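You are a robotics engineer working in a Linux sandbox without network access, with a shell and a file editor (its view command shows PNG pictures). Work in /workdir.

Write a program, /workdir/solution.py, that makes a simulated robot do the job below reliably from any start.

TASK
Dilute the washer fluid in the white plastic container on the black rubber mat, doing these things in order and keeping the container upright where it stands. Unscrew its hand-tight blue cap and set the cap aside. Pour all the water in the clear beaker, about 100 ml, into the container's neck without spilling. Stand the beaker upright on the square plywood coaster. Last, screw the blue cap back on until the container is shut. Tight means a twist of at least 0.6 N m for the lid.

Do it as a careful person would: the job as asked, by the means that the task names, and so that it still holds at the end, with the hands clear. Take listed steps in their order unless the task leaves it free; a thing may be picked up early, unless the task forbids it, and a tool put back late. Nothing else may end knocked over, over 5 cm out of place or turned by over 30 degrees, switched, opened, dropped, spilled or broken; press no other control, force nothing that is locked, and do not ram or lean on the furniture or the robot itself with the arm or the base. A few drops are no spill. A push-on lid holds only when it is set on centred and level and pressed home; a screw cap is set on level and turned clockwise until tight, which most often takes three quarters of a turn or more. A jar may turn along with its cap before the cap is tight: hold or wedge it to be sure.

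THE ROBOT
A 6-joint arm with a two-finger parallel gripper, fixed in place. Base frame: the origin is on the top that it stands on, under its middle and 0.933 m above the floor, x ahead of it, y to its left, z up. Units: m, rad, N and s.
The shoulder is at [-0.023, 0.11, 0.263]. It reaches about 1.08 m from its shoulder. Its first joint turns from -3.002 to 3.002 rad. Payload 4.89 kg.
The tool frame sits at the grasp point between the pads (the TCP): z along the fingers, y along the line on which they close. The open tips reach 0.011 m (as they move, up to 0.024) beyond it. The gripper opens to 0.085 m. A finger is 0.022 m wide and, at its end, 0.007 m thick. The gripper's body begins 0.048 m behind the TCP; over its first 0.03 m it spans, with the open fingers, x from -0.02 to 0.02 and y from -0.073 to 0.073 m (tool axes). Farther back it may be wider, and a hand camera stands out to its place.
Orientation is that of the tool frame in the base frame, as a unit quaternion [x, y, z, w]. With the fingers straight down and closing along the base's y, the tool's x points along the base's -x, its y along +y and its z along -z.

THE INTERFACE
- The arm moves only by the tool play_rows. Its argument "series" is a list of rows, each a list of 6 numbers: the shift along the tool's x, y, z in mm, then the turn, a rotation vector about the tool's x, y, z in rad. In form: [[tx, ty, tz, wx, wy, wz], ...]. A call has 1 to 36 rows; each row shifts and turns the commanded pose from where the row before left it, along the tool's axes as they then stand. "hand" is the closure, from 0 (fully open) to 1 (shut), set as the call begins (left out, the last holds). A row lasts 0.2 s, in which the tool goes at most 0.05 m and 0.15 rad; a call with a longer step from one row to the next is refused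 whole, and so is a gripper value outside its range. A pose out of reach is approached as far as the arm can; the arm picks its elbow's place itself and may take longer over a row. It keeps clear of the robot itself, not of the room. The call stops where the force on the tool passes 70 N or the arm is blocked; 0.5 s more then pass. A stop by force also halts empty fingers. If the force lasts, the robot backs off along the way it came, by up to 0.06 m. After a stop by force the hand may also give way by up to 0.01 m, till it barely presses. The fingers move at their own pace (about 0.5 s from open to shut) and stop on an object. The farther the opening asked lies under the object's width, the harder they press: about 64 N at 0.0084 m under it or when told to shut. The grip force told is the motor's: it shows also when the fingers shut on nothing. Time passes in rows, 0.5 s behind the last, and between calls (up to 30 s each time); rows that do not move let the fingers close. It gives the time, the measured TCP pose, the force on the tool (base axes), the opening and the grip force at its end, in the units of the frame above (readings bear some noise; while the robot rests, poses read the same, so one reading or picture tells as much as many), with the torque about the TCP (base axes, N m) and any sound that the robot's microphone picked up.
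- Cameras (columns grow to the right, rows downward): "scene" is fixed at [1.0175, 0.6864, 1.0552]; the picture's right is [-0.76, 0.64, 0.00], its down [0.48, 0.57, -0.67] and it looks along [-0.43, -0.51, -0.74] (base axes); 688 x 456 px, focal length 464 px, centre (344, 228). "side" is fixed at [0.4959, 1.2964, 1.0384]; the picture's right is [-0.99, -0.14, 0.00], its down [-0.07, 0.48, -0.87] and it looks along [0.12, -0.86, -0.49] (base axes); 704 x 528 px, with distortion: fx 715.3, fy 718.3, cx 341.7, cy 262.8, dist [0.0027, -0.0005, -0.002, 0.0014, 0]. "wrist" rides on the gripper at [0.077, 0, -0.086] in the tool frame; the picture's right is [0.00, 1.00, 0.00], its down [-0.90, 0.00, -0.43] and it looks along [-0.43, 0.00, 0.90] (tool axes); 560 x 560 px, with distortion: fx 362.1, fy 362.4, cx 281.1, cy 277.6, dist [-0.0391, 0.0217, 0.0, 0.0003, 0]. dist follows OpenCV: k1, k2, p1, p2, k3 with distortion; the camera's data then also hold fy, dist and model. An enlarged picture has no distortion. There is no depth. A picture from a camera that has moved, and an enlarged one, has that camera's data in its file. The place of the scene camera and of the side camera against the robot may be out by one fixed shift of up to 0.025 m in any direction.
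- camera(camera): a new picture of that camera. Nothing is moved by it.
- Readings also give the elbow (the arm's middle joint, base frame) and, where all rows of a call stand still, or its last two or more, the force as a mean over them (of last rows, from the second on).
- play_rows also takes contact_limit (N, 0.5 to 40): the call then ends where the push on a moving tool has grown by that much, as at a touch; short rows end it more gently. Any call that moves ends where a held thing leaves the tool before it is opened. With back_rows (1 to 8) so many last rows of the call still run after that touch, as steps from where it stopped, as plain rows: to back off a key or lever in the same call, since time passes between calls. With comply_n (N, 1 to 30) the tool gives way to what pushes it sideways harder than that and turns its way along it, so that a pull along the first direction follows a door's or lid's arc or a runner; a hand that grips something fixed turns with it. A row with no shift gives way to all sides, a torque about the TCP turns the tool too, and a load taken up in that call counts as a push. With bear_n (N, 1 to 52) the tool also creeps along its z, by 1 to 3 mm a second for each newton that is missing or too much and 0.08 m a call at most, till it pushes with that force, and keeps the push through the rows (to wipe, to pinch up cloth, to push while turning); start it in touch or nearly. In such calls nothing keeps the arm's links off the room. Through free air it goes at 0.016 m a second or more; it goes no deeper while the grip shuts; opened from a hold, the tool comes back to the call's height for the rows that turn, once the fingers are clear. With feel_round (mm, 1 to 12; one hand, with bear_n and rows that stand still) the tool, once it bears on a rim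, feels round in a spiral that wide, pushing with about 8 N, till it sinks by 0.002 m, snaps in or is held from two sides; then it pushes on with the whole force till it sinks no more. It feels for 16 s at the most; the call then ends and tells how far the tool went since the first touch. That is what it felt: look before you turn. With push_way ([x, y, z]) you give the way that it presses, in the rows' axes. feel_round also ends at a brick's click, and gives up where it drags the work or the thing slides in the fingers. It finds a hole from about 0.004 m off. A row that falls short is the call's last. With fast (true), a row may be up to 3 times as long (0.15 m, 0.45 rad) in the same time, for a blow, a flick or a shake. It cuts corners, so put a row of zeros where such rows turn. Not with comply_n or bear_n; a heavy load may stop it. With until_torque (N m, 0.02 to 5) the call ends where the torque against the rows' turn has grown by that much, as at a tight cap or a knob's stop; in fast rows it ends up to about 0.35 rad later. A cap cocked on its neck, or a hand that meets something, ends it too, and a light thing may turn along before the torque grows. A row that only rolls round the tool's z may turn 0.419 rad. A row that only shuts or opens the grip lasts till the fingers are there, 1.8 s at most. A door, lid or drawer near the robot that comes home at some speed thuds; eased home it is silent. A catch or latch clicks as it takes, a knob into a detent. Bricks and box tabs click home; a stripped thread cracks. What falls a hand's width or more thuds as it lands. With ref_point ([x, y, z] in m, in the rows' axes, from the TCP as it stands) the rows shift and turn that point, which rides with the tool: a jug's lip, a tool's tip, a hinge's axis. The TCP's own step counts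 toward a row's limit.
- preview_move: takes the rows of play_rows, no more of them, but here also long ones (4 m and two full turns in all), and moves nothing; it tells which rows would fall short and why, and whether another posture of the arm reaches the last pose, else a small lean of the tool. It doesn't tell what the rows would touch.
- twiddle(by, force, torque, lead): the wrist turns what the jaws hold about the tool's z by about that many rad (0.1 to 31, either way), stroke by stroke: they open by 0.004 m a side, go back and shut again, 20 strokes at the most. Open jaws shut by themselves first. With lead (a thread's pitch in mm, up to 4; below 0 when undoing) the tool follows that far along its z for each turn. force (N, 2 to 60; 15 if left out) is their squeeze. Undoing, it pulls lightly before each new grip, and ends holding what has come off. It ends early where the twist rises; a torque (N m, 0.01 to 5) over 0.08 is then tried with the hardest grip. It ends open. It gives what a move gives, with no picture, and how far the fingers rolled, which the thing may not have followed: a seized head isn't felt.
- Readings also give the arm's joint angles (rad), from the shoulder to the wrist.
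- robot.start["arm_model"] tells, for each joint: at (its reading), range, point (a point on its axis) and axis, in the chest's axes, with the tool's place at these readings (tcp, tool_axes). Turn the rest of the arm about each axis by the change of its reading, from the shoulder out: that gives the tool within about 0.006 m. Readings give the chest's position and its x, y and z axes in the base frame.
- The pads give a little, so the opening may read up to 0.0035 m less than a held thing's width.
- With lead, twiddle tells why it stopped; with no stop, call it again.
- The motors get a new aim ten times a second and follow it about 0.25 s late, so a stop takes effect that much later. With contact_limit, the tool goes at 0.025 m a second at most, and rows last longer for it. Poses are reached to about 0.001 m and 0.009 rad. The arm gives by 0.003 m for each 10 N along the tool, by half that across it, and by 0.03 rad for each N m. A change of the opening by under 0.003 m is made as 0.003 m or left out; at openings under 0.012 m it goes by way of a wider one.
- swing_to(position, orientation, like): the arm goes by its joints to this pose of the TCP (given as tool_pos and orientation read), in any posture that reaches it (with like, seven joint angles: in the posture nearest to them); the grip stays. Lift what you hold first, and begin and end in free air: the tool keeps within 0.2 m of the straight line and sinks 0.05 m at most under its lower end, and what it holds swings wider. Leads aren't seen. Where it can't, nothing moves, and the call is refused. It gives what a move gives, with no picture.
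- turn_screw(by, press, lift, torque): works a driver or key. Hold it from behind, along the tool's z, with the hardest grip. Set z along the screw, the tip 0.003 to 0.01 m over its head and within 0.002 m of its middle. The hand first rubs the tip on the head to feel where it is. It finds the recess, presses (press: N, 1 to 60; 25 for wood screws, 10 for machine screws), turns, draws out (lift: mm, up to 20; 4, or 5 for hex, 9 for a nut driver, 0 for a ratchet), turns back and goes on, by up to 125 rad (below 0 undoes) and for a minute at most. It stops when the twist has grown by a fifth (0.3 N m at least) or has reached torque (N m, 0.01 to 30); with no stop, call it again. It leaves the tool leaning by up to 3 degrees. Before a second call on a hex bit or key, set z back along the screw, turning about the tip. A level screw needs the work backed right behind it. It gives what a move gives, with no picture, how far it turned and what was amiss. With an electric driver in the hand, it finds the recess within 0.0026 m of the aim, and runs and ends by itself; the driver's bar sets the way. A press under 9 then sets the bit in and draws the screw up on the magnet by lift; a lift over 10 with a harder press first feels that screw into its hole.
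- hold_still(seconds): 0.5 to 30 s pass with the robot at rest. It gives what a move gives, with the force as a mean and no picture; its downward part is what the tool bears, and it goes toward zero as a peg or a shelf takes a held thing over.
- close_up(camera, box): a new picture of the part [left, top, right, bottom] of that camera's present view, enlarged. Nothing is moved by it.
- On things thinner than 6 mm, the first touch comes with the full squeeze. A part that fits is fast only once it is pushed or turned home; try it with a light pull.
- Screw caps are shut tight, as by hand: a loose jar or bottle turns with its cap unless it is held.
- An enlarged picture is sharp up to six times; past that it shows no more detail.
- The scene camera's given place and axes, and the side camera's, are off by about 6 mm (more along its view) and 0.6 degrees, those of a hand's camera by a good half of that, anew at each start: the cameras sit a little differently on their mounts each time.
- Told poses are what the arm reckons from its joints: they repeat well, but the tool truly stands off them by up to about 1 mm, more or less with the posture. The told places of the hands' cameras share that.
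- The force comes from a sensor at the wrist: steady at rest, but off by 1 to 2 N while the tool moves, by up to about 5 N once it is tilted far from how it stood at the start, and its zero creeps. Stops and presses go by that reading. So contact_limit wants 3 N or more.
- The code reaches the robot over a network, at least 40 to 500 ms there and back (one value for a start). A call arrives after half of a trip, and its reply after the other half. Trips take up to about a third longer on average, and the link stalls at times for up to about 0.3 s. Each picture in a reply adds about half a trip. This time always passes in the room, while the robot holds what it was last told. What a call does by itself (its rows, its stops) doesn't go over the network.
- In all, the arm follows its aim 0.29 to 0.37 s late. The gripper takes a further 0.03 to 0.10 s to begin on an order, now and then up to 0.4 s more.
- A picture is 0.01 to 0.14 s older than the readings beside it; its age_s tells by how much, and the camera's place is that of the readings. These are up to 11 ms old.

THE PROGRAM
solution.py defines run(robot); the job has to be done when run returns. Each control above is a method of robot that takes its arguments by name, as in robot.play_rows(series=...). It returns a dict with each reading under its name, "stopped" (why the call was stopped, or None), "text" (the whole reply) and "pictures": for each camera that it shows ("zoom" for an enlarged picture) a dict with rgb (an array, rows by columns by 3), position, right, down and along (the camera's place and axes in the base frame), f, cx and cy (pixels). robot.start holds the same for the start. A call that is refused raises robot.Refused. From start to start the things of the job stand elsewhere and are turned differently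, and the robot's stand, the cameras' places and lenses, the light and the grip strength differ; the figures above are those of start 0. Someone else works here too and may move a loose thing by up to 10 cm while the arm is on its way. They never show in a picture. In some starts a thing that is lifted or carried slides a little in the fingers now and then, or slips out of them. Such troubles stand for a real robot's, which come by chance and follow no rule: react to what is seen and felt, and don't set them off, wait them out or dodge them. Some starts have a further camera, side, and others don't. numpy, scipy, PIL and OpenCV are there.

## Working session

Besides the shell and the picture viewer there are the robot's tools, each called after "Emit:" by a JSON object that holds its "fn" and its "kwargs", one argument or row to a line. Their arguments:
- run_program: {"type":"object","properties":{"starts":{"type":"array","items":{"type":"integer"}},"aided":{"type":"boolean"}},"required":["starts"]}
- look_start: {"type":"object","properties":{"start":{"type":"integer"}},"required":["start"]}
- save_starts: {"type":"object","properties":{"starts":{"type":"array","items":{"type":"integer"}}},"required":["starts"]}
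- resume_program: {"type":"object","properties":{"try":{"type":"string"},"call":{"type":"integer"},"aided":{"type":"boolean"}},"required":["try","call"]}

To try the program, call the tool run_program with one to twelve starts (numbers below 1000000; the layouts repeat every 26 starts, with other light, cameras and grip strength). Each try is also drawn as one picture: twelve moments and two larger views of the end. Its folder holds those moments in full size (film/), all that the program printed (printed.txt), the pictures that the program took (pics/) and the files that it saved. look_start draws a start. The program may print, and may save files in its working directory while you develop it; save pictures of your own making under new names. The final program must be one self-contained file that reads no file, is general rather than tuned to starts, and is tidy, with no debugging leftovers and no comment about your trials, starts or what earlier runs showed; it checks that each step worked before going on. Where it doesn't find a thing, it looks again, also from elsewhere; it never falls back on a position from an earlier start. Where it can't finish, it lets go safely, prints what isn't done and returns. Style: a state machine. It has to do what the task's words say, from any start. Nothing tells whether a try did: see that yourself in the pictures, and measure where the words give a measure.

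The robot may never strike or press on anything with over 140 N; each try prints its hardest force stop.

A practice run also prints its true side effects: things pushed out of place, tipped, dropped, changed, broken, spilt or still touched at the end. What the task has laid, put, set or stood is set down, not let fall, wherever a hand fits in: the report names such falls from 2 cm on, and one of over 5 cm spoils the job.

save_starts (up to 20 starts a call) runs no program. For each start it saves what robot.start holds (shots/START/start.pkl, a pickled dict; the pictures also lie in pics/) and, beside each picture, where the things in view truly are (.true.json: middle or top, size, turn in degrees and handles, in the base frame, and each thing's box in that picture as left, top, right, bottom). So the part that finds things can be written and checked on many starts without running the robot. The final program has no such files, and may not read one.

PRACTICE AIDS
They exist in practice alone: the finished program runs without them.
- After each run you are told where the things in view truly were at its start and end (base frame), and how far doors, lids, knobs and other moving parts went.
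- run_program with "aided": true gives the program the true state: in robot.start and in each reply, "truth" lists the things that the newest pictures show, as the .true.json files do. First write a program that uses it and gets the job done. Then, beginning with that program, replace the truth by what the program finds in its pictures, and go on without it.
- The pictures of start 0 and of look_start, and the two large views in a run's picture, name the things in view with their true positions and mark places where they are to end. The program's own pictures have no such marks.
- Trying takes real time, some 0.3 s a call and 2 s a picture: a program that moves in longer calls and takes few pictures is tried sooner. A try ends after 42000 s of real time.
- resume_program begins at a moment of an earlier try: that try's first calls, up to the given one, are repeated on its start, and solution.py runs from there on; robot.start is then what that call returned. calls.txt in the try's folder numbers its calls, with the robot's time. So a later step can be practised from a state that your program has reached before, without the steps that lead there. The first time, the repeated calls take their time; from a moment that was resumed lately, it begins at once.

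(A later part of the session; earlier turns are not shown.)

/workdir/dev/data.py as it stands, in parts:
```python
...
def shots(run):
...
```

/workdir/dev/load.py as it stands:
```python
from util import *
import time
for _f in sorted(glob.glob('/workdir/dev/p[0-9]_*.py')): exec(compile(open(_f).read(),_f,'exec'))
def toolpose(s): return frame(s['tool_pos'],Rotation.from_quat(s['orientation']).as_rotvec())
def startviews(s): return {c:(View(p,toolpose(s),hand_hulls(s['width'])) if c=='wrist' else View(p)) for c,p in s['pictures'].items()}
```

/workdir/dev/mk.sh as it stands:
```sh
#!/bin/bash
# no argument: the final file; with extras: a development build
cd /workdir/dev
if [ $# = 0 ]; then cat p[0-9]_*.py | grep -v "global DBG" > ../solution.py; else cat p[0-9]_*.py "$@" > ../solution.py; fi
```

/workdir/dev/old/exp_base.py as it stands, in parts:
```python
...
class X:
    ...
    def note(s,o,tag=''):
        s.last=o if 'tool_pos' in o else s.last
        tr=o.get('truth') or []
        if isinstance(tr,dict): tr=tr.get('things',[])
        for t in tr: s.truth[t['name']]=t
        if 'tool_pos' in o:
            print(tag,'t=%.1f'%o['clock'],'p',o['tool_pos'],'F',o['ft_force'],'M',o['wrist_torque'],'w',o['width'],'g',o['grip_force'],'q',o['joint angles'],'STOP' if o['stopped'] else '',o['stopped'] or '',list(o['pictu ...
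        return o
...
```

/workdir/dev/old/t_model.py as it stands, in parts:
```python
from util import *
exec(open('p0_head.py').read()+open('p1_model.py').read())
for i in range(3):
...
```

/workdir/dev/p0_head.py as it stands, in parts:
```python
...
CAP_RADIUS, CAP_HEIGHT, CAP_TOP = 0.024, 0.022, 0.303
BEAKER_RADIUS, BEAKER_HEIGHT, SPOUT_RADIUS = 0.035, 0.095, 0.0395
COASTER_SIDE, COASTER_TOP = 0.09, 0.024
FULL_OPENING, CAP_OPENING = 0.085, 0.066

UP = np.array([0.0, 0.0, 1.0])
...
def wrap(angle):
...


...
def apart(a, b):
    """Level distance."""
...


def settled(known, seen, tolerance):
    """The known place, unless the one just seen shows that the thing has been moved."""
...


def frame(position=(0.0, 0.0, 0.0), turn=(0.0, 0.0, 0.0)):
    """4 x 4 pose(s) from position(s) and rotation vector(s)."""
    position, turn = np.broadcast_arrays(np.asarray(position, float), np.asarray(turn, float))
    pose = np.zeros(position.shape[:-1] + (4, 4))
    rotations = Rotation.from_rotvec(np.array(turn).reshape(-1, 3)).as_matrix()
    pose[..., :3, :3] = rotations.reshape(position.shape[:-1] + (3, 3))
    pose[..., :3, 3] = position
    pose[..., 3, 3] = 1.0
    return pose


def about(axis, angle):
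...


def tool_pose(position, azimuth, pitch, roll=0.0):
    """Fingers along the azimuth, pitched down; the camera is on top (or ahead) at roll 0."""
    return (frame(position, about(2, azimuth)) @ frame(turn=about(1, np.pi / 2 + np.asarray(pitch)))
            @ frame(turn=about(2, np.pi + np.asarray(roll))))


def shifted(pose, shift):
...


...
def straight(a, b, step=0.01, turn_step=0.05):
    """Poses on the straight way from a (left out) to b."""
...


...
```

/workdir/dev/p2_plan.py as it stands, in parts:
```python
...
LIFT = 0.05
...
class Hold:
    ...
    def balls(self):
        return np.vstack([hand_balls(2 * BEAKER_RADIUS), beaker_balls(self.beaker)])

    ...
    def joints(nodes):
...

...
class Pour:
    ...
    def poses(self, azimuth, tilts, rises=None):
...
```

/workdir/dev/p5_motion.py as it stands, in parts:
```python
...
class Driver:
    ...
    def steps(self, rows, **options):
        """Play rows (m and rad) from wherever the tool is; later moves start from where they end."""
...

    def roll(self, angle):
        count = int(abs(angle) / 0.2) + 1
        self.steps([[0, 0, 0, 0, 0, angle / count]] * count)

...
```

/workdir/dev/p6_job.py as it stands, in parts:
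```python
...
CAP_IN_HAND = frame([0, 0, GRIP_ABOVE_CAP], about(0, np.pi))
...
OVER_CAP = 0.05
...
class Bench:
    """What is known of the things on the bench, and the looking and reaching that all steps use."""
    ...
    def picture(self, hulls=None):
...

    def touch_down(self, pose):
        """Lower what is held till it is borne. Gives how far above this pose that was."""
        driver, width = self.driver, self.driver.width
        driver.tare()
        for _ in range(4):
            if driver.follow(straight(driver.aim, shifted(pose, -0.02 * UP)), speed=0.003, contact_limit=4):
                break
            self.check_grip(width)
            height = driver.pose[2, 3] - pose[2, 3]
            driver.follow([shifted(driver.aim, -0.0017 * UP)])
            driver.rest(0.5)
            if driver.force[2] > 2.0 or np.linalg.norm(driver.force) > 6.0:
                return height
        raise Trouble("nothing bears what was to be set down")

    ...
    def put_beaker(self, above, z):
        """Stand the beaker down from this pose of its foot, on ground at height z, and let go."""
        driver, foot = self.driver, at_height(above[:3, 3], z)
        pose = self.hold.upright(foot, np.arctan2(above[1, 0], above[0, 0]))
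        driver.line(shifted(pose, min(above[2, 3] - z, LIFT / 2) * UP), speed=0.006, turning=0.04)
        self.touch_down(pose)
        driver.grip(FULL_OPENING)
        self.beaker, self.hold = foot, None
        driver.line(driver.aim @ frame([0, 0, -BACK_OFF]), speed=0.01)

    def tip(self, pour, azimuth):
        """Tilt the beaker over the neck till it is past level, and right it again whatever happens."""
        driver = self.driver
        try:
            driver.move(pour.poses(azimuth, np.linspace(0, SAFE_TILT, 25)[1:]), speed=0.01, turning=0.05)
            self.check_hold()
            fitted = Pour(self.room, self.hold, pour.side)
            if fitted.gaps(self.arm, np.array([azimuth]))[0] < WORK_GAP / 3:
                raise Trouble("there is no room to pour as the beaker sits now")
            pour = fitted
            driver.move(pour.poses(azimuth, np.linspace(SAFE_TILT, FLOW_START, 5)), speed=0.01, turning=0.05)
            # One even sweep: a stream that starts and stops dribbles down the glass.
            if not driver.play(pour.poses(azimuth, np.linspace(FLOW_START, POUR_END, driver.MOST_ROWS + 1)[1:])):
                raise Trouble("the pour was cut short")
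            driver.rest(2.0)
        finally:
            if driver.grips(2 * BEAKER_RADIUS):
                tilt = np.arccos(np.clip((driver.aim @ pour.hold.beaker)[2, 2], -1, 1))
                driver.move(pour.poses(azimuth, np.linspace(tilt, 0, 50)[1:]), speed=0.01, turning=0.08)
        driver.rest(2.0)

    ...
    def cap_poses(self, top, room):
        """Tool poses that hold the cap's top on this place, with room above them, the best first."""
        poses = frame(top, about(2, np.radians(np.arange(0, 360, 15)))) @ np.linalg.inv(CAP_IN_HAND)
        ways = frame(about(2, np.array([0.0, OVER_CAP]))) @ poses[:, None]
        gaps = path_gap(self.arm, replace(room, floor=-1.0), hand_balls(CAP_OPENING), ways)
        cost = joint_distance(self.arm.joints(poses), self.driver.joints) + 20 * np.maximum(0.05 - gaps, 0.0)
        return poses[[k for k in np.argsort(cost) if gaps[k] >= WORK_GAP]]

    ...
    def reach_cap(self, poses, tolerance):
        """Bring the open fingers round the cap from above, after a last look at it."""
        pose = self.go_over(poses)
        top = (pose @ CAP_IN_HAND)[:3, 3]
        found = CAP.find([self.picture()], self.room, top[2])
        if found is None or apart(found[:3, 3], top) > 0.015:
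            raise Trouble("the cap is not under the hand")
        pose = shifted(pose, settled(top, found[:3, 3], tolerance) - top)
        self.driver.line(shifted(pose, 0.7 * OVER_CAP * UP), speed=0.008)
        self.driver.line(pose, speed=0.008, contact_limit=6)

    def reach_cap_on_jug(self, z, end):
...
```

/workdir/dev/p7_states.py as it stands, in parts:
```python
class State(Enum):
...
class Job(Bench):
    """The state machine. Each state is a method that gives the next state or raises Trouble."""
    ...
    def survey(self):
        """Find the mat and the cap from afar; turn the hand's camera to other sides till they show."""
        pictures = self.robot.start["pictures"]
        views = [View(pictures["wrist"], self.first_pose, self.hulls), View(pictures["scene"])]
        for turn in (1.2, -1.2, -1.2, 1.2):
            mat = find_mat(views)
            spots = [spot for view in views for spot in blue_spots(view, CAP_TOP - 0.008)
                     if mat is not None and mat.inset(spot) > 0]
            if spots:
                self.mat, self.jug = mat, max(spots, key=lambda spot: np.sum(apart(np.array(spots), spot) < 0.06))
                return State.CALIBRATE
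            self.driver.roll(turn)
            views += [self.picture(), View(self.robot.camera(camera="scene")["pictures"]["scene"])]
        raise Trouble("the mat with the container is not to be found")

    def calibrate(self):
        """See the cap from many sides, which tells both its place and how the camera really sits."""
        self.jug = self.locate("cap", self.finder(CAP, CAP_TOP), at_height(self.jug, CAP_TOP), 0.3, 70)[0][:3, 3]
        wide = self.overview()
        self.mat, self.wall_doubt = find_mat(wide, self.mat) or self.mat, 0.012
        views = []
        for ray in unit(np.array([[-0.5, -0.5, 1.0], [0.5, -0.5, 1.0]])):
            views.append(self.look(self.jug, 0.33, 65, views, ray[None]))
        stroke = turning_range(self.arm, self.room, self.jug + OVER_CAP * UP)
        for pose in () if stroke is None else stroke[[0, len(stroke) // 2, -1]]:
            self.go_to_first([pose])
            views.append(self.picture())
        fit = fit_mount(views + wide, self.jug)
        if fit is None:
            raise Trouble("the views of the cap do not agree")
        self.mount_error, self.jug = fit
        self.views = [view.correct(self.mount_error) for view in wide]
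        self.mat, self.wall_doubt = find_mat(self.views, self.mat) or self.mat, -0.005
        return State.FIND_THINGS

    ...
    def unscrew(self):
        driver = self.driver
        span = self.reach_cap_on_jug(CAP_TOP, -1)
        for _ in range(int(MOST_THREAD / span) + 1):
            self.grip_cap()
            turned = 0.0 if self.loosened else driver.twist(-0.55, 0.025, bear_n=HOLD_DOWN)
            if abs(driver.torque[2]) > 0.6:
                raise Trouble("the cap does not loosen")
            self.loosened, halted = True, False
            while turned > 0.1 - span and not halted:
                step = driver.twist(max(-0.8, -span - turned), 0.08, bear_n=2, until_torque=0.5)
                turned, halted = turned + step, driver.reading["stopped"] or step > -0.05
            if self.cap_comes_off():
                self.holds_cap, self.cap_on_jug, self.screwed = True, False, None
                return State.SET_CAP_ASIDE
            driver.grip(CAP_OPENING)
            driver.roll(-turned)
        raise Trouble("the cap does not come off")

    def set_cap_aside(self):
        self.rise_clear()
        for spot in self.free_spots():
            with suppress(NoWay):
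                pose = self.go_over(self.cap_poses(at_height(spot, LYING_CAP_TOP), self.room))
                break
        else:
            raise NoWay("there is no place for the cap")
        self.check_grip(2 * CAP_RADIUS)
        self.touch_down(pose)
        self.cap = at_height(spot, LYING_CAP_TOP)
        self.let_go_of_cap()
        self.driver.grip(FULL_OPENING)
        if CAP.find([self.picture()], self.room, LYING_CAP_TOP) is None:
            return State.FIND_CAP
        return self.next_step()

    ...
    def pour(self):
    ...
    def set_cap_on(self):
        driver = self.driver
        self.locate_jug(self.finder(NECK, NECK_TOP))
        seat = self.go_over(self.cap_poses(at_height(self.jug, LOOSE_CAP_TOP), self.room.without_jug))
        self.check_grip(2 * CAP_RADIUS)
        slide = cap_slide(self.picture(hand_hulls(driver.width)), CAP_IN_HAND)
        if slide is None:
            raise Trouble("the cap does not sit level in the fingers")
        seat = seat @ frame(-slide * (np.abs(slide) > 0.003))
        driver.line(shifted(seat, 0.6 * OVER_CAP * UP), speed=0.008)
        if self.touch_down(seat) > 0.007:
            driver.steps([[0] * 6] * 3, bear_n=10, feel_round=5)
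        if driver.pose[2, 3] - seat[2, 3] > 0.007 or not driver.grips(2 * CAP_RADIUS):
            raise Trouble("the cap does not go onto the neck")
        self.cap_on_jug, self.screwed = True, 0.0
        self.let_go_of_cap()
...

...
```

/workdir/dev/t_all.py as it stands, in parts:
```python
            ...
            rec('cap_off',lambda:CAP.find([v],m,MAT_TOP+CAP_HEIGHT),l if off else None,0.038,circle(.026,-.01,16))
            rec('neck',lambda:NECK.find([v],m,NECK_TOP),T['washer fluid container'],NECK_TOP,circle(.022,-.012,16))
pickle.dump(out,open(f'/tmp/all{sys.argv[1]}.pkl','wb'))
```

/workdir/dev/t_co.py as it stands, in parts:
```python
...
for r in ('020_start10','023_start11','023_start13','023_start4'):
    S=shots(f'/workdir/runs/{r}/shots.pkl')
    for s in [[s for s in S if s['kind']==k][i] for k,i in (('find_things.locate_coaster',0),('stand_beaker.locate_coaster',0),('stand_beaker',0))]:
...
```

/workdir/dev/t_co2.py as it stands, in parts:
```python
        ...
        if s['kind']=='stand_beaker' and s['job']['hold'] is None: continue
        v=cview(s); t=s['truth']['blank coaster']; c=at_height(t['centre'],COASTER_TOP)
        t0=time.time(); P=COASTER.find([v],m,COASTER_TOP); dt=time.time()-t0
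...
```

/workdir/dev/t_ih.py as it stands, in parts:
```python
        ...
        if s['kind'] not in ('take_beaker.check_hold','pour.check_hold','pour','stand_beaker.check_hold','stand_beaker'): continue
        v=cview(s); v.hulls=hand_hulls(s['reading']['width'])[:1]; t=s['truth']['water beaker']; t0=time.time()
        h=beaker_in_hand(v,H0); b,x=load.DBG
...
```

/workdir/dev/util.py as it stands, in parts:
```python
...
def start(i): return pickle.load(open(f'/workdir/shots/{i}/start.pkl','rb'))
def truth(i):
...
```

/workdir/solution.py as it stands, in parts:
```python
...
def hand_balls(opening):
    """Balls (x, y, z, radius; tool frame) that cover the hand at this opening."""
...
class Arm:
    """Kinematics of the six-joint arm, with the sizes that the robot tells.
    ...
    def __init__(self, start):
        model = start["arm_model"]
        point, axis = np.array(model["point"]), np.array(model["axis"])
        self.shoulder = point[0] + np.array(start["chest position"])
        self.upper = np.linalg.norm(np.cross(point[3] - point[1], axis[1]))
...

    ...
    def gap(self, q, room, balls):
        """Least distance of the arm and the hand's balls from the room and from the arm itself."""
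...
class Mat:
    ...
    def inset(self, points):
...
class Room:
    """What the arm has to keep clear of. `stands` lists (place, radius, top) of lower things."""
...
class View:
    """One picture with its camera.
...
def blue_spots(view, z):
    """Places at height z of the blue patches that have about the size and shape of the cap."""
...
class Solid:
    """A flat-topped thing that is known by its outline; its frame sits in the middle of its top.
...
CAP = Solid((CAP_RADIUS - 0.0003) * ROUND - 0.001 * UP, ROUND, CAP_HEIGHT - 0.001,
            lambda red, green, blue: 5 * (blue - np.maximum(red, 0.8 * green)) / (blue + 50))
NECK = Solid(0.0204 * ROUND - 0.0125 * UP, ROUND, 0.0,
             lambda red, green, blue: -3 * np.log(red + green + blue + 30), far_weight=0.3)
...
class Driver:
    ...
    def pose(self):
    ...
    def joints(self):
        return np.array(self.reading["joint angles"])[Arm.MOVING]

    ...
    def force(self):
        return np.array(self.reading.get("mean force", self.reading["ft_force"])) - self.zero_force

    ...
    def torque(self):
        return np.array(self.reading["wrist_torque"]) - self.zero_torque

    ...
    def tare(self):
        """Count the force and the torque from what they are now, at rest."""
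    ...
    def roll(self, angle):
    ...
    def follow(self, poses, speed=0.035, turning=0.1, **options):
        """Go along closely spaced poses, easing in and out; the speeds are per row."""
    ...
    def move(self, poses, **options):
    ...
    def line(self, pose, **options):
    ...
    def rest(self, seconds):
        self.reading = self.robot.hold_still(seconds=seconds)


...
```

```bash
cd /workdir/dev && python - <<'EOF'
def sub(f,a,b,n=1):
    s=open(f).read(); assert s.count(a)>=1,(f,a); open(f,'w').write(s.replace(a,b) if n==0 else s.replace(a,b,n))
f='p6_job.py'
sub(f,'''    def touch_down(self, pose):
        """Lower what is held till it is borne. Gives how far above this pose that was."""
        driver, width = self.driver, self.driver.width
        driver.tare()
        for _ in range(4):
            if driver.follow(straight(driver.aim, shifted(pose, -0.02 * UP)), speed=0.003, contact_limit=4):
                break
''','''    def touch_down(self, pose, width):
        """Lower the held thing of this width till it is borne. Gives how far above the pose that was."""
        driver = self.driver
        driver.tare()
        for _ in range(4):
            over = shifted(pose, min(driver.aim[2, 3] - pose[2, 3], 0.03) * UP)
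            way = np.concatenate([straight(driver.aim, over), straight(over, shifted(pose, -0.02 * UP))])
            if driver.follow(way, speed=0.003, turning=0.03, contact_limit=4):
                break
''')
sub(f,'''        driver.line(shifted(pose, min(above[2, 3] - z, LIFT / 2) * UP), speed=0.006, turning=0.04)
        self.touch_down(pose)
''','''        self.touch_down(pose, BEAKER_WIDTH)
''')
sub(f,'''        driver = self.driver
        try:
''','''        driver, rise = self.driver, LIFT
        try:
''')
sub(f,'''            driver.rest(2.0)
        finally:''','''            driver.rest(2.0)
            rise = 0.0
        finally:''')
sub(f,'''                driver.move(pour.poses(azimuth, np.linspace(tilt, 0, 50)[1:]), speed=0.01, turning=0.08)
''','''                way_back = shifted(pour.poses(azimuth, np.linspace(tilt, 0, 50)), rise * UP)
                driver.move(way_back, speed=0.01, turning=0.08)
''')
sub(f,"replace(room, floor=-1.0), hand_balls(CAP_OPENING), ways)","replace(room, floor=-1.0), hand_balls(FULL_OPENING), ways)")
sub(f,'''        pose = shifted(pose, settled(top, found[:3, 3], tolerance) - top)
        self.driver.line(shifted(pose, 0.7 * OVER_CAP * UP), speed=0.008)
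        self.driver.line(pose, speed=0.008, contact_limit=6)
''','''        self.driver.line(shifted(pose, settled(top, found[:3, 3], tolerance) - top), speed=0.008, contact_limit=6)
''')
f='p7_states.py'
sub(f,"        self.touch_down(pose)\n","        self.touch_down(pose, CAP_WIDTH)\n")
sub(f,'''        driver.line(shifted(seat, 0.6 * OVER_CAP * UP), speed=0.008)
        if self.touch_down(seat) > 0.007:''','''        if self.touch_down(seat, CAP_WIDTH) > 0.007:''')
sub(f,'''        for turn in (1.2, -1.2, -1.2, 1.2):
            mat = find_mat(views)
''','''        for turn in (0.0, 1.3, -2.6, 1.3):
            if turn:
                self.driver.roll(turn)
                views += [self.picture(), View(self.robot.camera(camera="scene")["pictures"]["scene"])]
            mat = find_mat(views)
''')
sub(f,'''            self.driver.roll(turn)
            views += [self.picture(), View(self.robot.camera(camera="scene")["pictures"]["scene"])]
        raise''','''        raise''')
for f in ('p6_job.py','p7_states.py','p2_plan.py'):
    s=open(f).read().replace('2 * BEAKER_RADIUS','BEAKER_WIDTH').replace('2 * CAP_RADIUS','CAP_WIDTH'); open(f,'w').write(s)
sub('p0_head.py','FULL_OPENING, CAP','CAP_WIDTH, BEAKER_WIDTH = 2 * CAP_RADIUS, 2 * BEAKER_RADIUS\nFULL_OPENING, CAP')
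EOF
cp dbg.py old/dbg_v1.py; tail -1 dbg.py > /tmp/armmodel
cat > dbg.py <<'EOF'


# ---- development only
np.set_printoptions(precision=4, suppress=True, linewidth=170)
import pickle, time, traceback, builtins, functools
_lines=[]
DBG=None
SPY=None
def print(*a): _lines.append(' '.join(map(str,a)))
def _plain(v): return dict(v.__dict__) if hasattr(v,'__dataclass_fields__') else v
class Spy:
    def __init__(s, robot):
        s.job=None; s.log=[]; s.r=robot; s.Refused=robot.Refused; s.start=robot.start; s.truth={}; s.n=0; s.last=robot.start; s.shots=[]; s.take(robot.start,'start',{})
        if 'arm_model' not in s.start: s.start=dict(s.start,arm_model=ARM_MODEL)
    def take(s,o,name,k):
        for t in o.get('truth') or []:
            old=s.truth.get(t['name'])
            if old and np.linalg.norm(np.subtract(old['centre'],t['centre']))>0.003 and abs(old['centre'][2]-t['centre'][2])<0.002 and t['centre'][2]<0.2: print('    MOVED',t['name'],old['centre'],'->',t['centre'],old.get('yaw'),t.get('yaw'))
            if old and t['name'].startswith('washer') and old['yaw']!=t['yaw']: print('    JUG TURNED',old['yaw'],t['yaw'])
            s.truth[t['name']]=t
        if 'tool_pos' in o:
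            s.last=o; s.log.append((s.n,name,o['tool_pos'],o['orientation'],o['width'],o['clock'],dict(s.truth),[t['name'] for t in o.get('truth') or []]))
            extra=[l for l in o['text'].split('\n') if l.split(':')[0] not in ('clock','tool_pos','orientation','ft_force','wrist_torque','width','grip_force','joint angles','elbow','chest position','chest axes',"joints allow a turn about the tool's z of",'truth')]
            if not(name=='hold_still' and k['seconds']<1): print('  #%d %s%s t=%.0f'%(s.n,name,{a:(round(b,3) if isinstance(b,float) else b) for a,b in k.items() if a not in('series','like','position','orientation')} or '',o['clock']),o['tool_pos'],'F',o['ft_force'],'M',o['wrist_torque'],'w',o['width'],'g',o['grip_force'],' | '.join(extra)[:260])
        for c,p in o.get('pictures',{}).items():
            job=s.job and dict({a:_plain(getattr(s.job,a)) for a in ('mat','jug','beaker','coaster','cap','hold','grasp','mount_error')},held_cap=CAP_IN_HAND if s.job.holds_cap else None)
            s.shots.append(dict(n=s.n,camera=c,pic={a:b for a,b in p.items() if a!='rgb'},png=cv2.imencode('.png',p['rgb'])[1],reading={a:s.last[a] for a in ('tool_pos','orientation','width','clock')},truth=dict(s.truth),seen=[t['name'] for t in o.get('truth') or []],tag=[f.name for f in traceback.extract_stack() if f.filename==traceback.extract_stack()[-1].filename and f.name!='wrapped'][1:-2],job=job))
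    def save(s):
        pickle.dump(s.shots,open('shots.pkl','wb')); pickle.dump(s.log,open('log.pkl','wb')); open('log.txt','w').write('\n'.join(_lines)+'\n')
        builtins.print('\n'.join(l[:150] for l in _lines if (': ' in l[:16] and not l.startswith(' ')) or 'MOVED' in l or 'Error' in l or 'done' in l)[-700:])
    def __getattr__(s,name):
        f=getattr(s.r,name)
        def call(**k):
            s.n+=1; o=f(**k); s.take(o,name,k); return o
        return call
def _after(f,say):
    @functools.wraps(f)
    def wrapped(*a,**k):
        t=time.process_time(); o=f(*a,**k); print('    @',say(o,*a),'%.1fs'%(time.process_time()-t)); return o
    return wrapped
def _err(p,name):
    t=SPY.truth.get(name)
    if p is None: return 'None'
    if t is None: return str(p[:3,3])
    return 'err %s yaw %.0f'%((1000*(p[:2,3]-t['centre'][:2])).round(1),np.degrees(wrap(np.arctan2(p[1,0],p[0,0])-np.radians(t['yaw']+180))))
Solid.find=_after(Solid.find,lambda o,s,v,r,z:'%s n=%d %.2f %s'%('CAP' if s is CAP else 'NECK' if s is NECK else 'COASTER',len(v),DBG,_err(o,'lid' if s is CAP else 'washer fluid container' if s is NECK else 'blank coaster')))
find_beaker=_after(find_beaker,lambda o,v,*a:'BEAKER n=%d %.2f %s'%(len(v),DBG,_err(o,'water beaker')))
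def _ih(o,v,h):
    t=SPY.truth.get('water beaker')
    return 'INHAND %.2f x %s'%(DBG[0],(1000*DBG[1]).round(1))+('' if o is None or t is None else ' err %s tilt %.0f/%s'%((1000*((np.linalg.inv(v.tool@o.beaker)@np.append(t['centre'],1))[:3]-[0,0,.0475])).round(1),np.degrees(np.arccos((v.tool@o.beaker)[2,2])),t['tilt']))
beaker_in_hand=_after(beaker_in_hand,_ih)
def _cs(o,v,h):
    t=SPY.truth.get('lid')
    return 'CAPSLIDE %.2f %s'%(DBG,None if o is None else (1000*o).round(1))+('' if t is None else ' true %s'%(1000*((np.linalg.inv(v.tool)@np.append(t['centre'],1))[:3]-[0,0,0.014])).round(1))
cap_slide=_after(cap_slide,_cs)
fit_mount=_after(fit_mount,lambda o,v,t:'MOUNT %s %s'%(DBG,o and ((1000*o[0]).round(1),_err(frame(o[1]),'washer fluid container'))))
find_mat=_after(find_mat,lambda o,*a:'MAT %s'%(o,))
plan_pour=_after(plan_pour,lambda o,arm,room,hold,side,start:'PLAN pitch %.0f spout %.0f side %.0f %s'%(np.degrees(np.arcsin(-hold.beaker[2,2])),np.degrees(hold.spout),np.degrees(side),o and 'fall %.3f az %.0f'%(o[0].fall,np.degrees(o[1]))))
Bench.touch_down=_after(Bench.touch_down,lambda o,*a:'TOUCH %.1f'%(1000*o))
Bench.tip=_after(Bench.tip,lambda o,s,*a:'WEIGHT %s'%s.driver.force)
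Job.screw_down=_after(Job.screw_down,lambda o,s:'SCREWED %.2f'%s.screwed)
def _named(f,n):
    def wrapped(s):
        print(n); return f(s)
    return wrapped
for _s in State:
    if _s is not State.DONE: setattr(Job,_s.name.lower(),_named(getattr(Job,_s.name.lower()),_s.name))
def run(robot):
    global SPY
    SPY=Spy(robot); job=Job(SPY); SPY.job=job
    try: job.run()
    except Exception: print(traceback.format_exc())
    SPY.save()
EOF
cat /tmp/armmodel >> dbg.py; ./mk.sh dbg.py; wc -l p*.py; python -c "
import ast;ast.parse(open('/workdir/solution.py').read())"
cat > t_survey.py <<'EOF'
from load import *
for i in range(40):
    s=start(i); V=startviews(s); views=[V['wrist'],V['scene']]; T=truth(i); j=np.array(T['washer fluid container']['centre'])
    m=find_mat(views)
    sp=[[('%.0f'%(1000*apart(p,j))) for p in blue_spots(v,CAP_TOP-0.008) if m and m.inset(p)>0] for v in views]
    arm=Arm(s); P=toolpose(s); q=arm.joints(P@frame(turn=about(2,np.linspace(-1.3,1.3,9))))
    print(i,m is not None,sp,'roll gap %.3f'%arm.gap(q,Room(m,j),hand_balls(.085)).min(), 'ok' if np.isfinite(q).all() else 'range', 'jug inset %.3f'%m.inset(j), 'beaker %.3f'%m.inset(np.array(T['water beaker']['centre'])) if 'water beaker' in T else '')
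EOF
python t_survey.py
```

```text
  120 p0_head.py
  192 p1_model.py
  244 p2_plan.py
  194 p3_view.py
  142 p4_find.py
   93 p4_glass.py
  121 p5_motion.py
  317 p6_job.py
  331 p7_states.py
 1754 total
0 True [[], ['15']] roll gap -0.009 ok jug inset 0.056 beaker 0.141
1 True [['2'], ['19']] roll gap -1.000 range jug inset 0.100 beaker 0.108
2 True [['6'], ['12']] roll gap 0.065 ok jug inset 0.144 beaker 0.153
3 True [[], ['27']] roll gap 0.065 ok jug inset 0.189 beaker 0.031
4 True [['4'], ['20']] roll gap 0.065 ok jug inset 0.185 beaker 0.073
5 True [['4'], ['28']] roll gap 0.065 ok jug inset 0.148 beaker 0.229
6 True [['7'], ['20']] roll gap 0.065 ok jug inset 0.156 beaker 0.046
7 True [['5'], ['27']] roll gap 0.065 ok jug inset 0.102 beaker 0.211
8 True [['5'], ['16']] roll gap 0.065 ok jug inset 0.121 beaker 0.107
9 True [['3'], ['18']] roll gap 0.065 ok jug inset 0.149 beaker 0.058
10 True [[], ['19']] roll gap 0.075 ok jug inset 0.090 beaker 0.135
11 True [[], ['29']] roll gap 0.074 ok jug inset 0.145 beaker 0.095
12 True [[], ['20']] roll gap 0.065 ok jug inset 0.215 beaker 0.214
13 True [['1'], ['19']] roll gap 0.048 ok jug inset 0.103 beaker 0.040
14 True [[], ['15']] roll gap 0.065 ok jug inset 0.170 beaker 0.164
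15 True [[], ['24']] roll gap 0.065 ok jug inset 0.124 beaker 0.082
16 True [['3'], ['49']] roll gap 0.065 ok jug inset 0.214 beaker 0.248
17 True [['7'], ['19']] roll gap 0.065 ok jug inset 0.222 beaker 0.106
18 True [['3'], ['22']] roll gap -0.011 ok jug inset 0.180 beaker 0.140
19 True [['3'], ['10']] roll gap 0.079 ok jug inset 0.157 beaker 0.209
20 True [['2'], ['21']] roll gap 0.065 ok jug inset 0.200 beaker 0.110
21 True [['11'], ['10']] roll gap 0.039 ok jug inset 0.079 beaker 0.046
22 True [['4'], ['10']] roll gap -1.000 range jug inset 0.193 beaker 0.127
23 True [[], ['15']] roll gap 0.065 ok jug inset 0.210 beaker 0.085
24 True [[], ['26']] roll gap 0.040 ok jug inset 0.207 beaker 0.164
25 True [['6'], ['20']] roll gap 0.055 ok jug inset 0.164 beaker 0.135
26 True [['3'], ['15']] roll gap 0.065 ok jug inset 0.054 beaker 0.141
27 True [[], ['16']] roll gap 0.065 ok jug inset 0.096 beaker 0.121
28 True [['3'], ['32']] roll gap 0.065 ok jug inset 0.142 beaker 0.153
29 True [[], ['12']] roll gap -1.000 range jug inset 0.207 beaker 0.050
30 True [['3'], ['21']] roll gap 0.065 ok jug inset 0.189 beaker 0.064
31 True [['3'], ['9']] roll gap 0.065 ok jug inset 0.165 beaker 0.232
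32 True [['15'], ['19']] roll gap -1.000 range jug inset 0.177 beaker 0.024
33 True [['5'], ['25']] roll gap 0.065 ok jug inset 0.105 beaker 0.213
34 True [['8'], ['48']] roll gap 0.065 ok jug inset 0.106 beaker 0.113
35 True [['3'], ['14']] roll gap 0.065 ok jug inset 0.133 beaker 0.049
36 True [[], ['22']] roll gap 0.078 ok jug inset 0.105 beaker 0.117
37 True [['9'], ['21']] roll gap -0.008 ok jug inset 0.151 beaker 0.086
38 True [[], ['20']] roll gap 0.065 ok jug inset 0.249 beaker 0.184
39 True [[], ['32']] roll gap 0.074 ok jug inset 0.107 beaker 0.037
```

```bash
cd /workdir/dev && python - <<'EOF'
def sub(f,a,b,n=1):
    s=open(f).read(); assert s.count(a)>=1,(f,a); open(f,'w').write(s.replace(a,b) if n==0 else s.replace(a,b,n))
sub('p5_motion.py','''    def roll(self, angle):
        count = int(abs(angle) / 0.2) + 1
        self.steps([[0, 0, 0, 0, 0, angle / count]] * count)''','''    def roll(self, angle, pace=0.2, **options):
        count = int(abs(angle) / pace) + 1
        self.steps([[0, 0, 0, 0, 0, angle / count]] * count, **options)''')
sub('p7_states.py',"self.driver.roll(turn)","self.driver.roll(turn, 0.08, contact_limit=4)")
EOF
./mk.sh dbg.py
```

```text
(no output)
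```

Emit:
{"fn": "run_program", "kwargs": {
  "starts": [18,20,21,22],
  "aided": true
}}

```text
start 18: the program ran to its end; ended at 400 s after 178 calls; force stops 0; side effects: none; picture: runs/024_start18/film.png
truly, at the start (base frame, m): washer fluid container middle [0.326, -0.502, 0.158], turned 154.0 degrees; water beaker middle [0.638, -0.683, 0.064], turned 86.0 degrees; blank coaster middle [0.808, -0.659, 0.02], turned 65.0 degrees; lid middle [0.326, -0.502, 0.292], turned 154.0 degrees
truly, at the end (base frame, m): washer fluid container middle [0.327, -0.502, 0.158], turned 153.0 degrees; water beaker middle [0.81, -0.661, 0.072], turned 124.0 degrees; blank coaster middle [0.809, -0.659, 0.02], turned 65.0 degrees; lid middle [0.327, -0.502, 0.292], turned -79.0 degrees
The job is done.

start 20: the program ran to its end; ended at 424 s after 175 calls; force stops 0; side effects: none; picture: runs/024_start20/film.png
truly, at the start (base frame, m): washer fluid container middle [0.754, -0.134, 0.158], turned -43.0 degrees; water beaker middle [1.044, 0.193, 0.064], turned 117.0 degrees; blank coaster middle [0.93, 0.095, 0.02], turned -13.0 degrees
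truly, at the end (base frame, m): washer fluid container middle [0.754, -0.134, 0.158], turned -43.0 degrees; water beaker middle [0.934, 0.092, 0.072], turned 102.0 degrees; blank coaster middle [0.93, 0.095, 0.02], turned -13.0 degrees; lid middle [0.754, -0.134, 0.292], turned 99.0 degrees; rubber work mat middle [0.774, -0.039, 0.008], turned 135.0 degrees
truly, parts that move: tool chest wide drawer slides from 0 (shut) to 330 (open) mm: 0 at the start, 0 to 0 on the way, 0 at the end
The job is done.

start 21: the program ran to its end; ended at 505 s after 197 calls; force stops 0; side effects: none; picture: runs/024_start21/film.png
truly, at the start (base frame, m): washer fluid container middle [0.53, 0.018, 0.158], turned -135.0 degrees; water beaker middle [0.811, 0.358, 0.064], turned 99.0 degrees; blank coaster middle [1.006, 0.109, 0.02], turned 113.0 degrees; lid middle [0.53, 0.018, 0.292], turned -135.0 degrees
truly, at the end (base frame, m): washer fluid container middle [0.53, 0.018, 0.158], turned -135.0 degrees; water beaker middle [1.01, 0.111, 0.072], turned -155.0 degrees; blank coaster middle [1.006, 0.109, 0.02], turned 113.0 degrees; lid middle [0.53, 0.018, 0.292], turned -103.0 degrees
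truly, parts that move: tool chest wide drawer slides from 0 (shut) to 330 (open) mm: 0 at the start, 0 to 0 on the way, 0 at the end
The job is done.

start 22: the program ran to its end; ended at 608 s after 263 calls; force stops 0; side effects: none; picture: runs/024_start22/film.png
truly, at the start (base frame, m): washer fluid container middle [0.243, -0.714, 0.158], turned -107.0 degrees; water beaker middle [0.48, -0.555, 0.064], turned -111.0 degrees; blank coaster middle [0.582, -0.686, 0.02], turned -103.0 degrees; lid middle [0.243, -0.714, 0.292], turned -107.0 degrees
truly, at the end (base frame, m): washer fluid container middle [0.243, -0.714, 0.158], turned -107.0 degrees; water beaker middle [0.579, -0.689, 0.072], turned 39.0 degrees; blank coaster middle [0.582, -0.686, 0.02], turned -103.0 degrees; lid middle [0.809, -0.532, 0.027], turned -64.0 degrees; rubber work mat middle [0.52, -0.675, 0.008], turned 90.0 degrees
FETCH_CAP: there is no free way for the arm
FETCH_CAP: there is no free way for the arm
FETCH_CAP: there is no free way for the arm
FETCH_CAP: there is no free way for the arm
FETCH_CAP: there is no free way for the arm
FETCH_CAP: there is no free way for the arm
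FETCH_CAP: there is no free way for the arm
FETCH_CAP: there is no free way for the arm
FETCH_CAP: there is no free way for the arm
FETCH_CAP: there is no free way for the arm
Not done: screwing the cap tight.
```

```bash
cd /workdir; ls; ls runs | tail -20
```

```text
dev
pics
runs
shots
solution.py
start0
work
020_start2
020_start3
021_start13
022_start13
023_start11
023_start12
023_start13
023_start14
023_start15
023_start16
023_start17
023_start4
023_start5
023_start6
023_start8
023_start9
024_start18
024_start20
024_start21
024_start22
```

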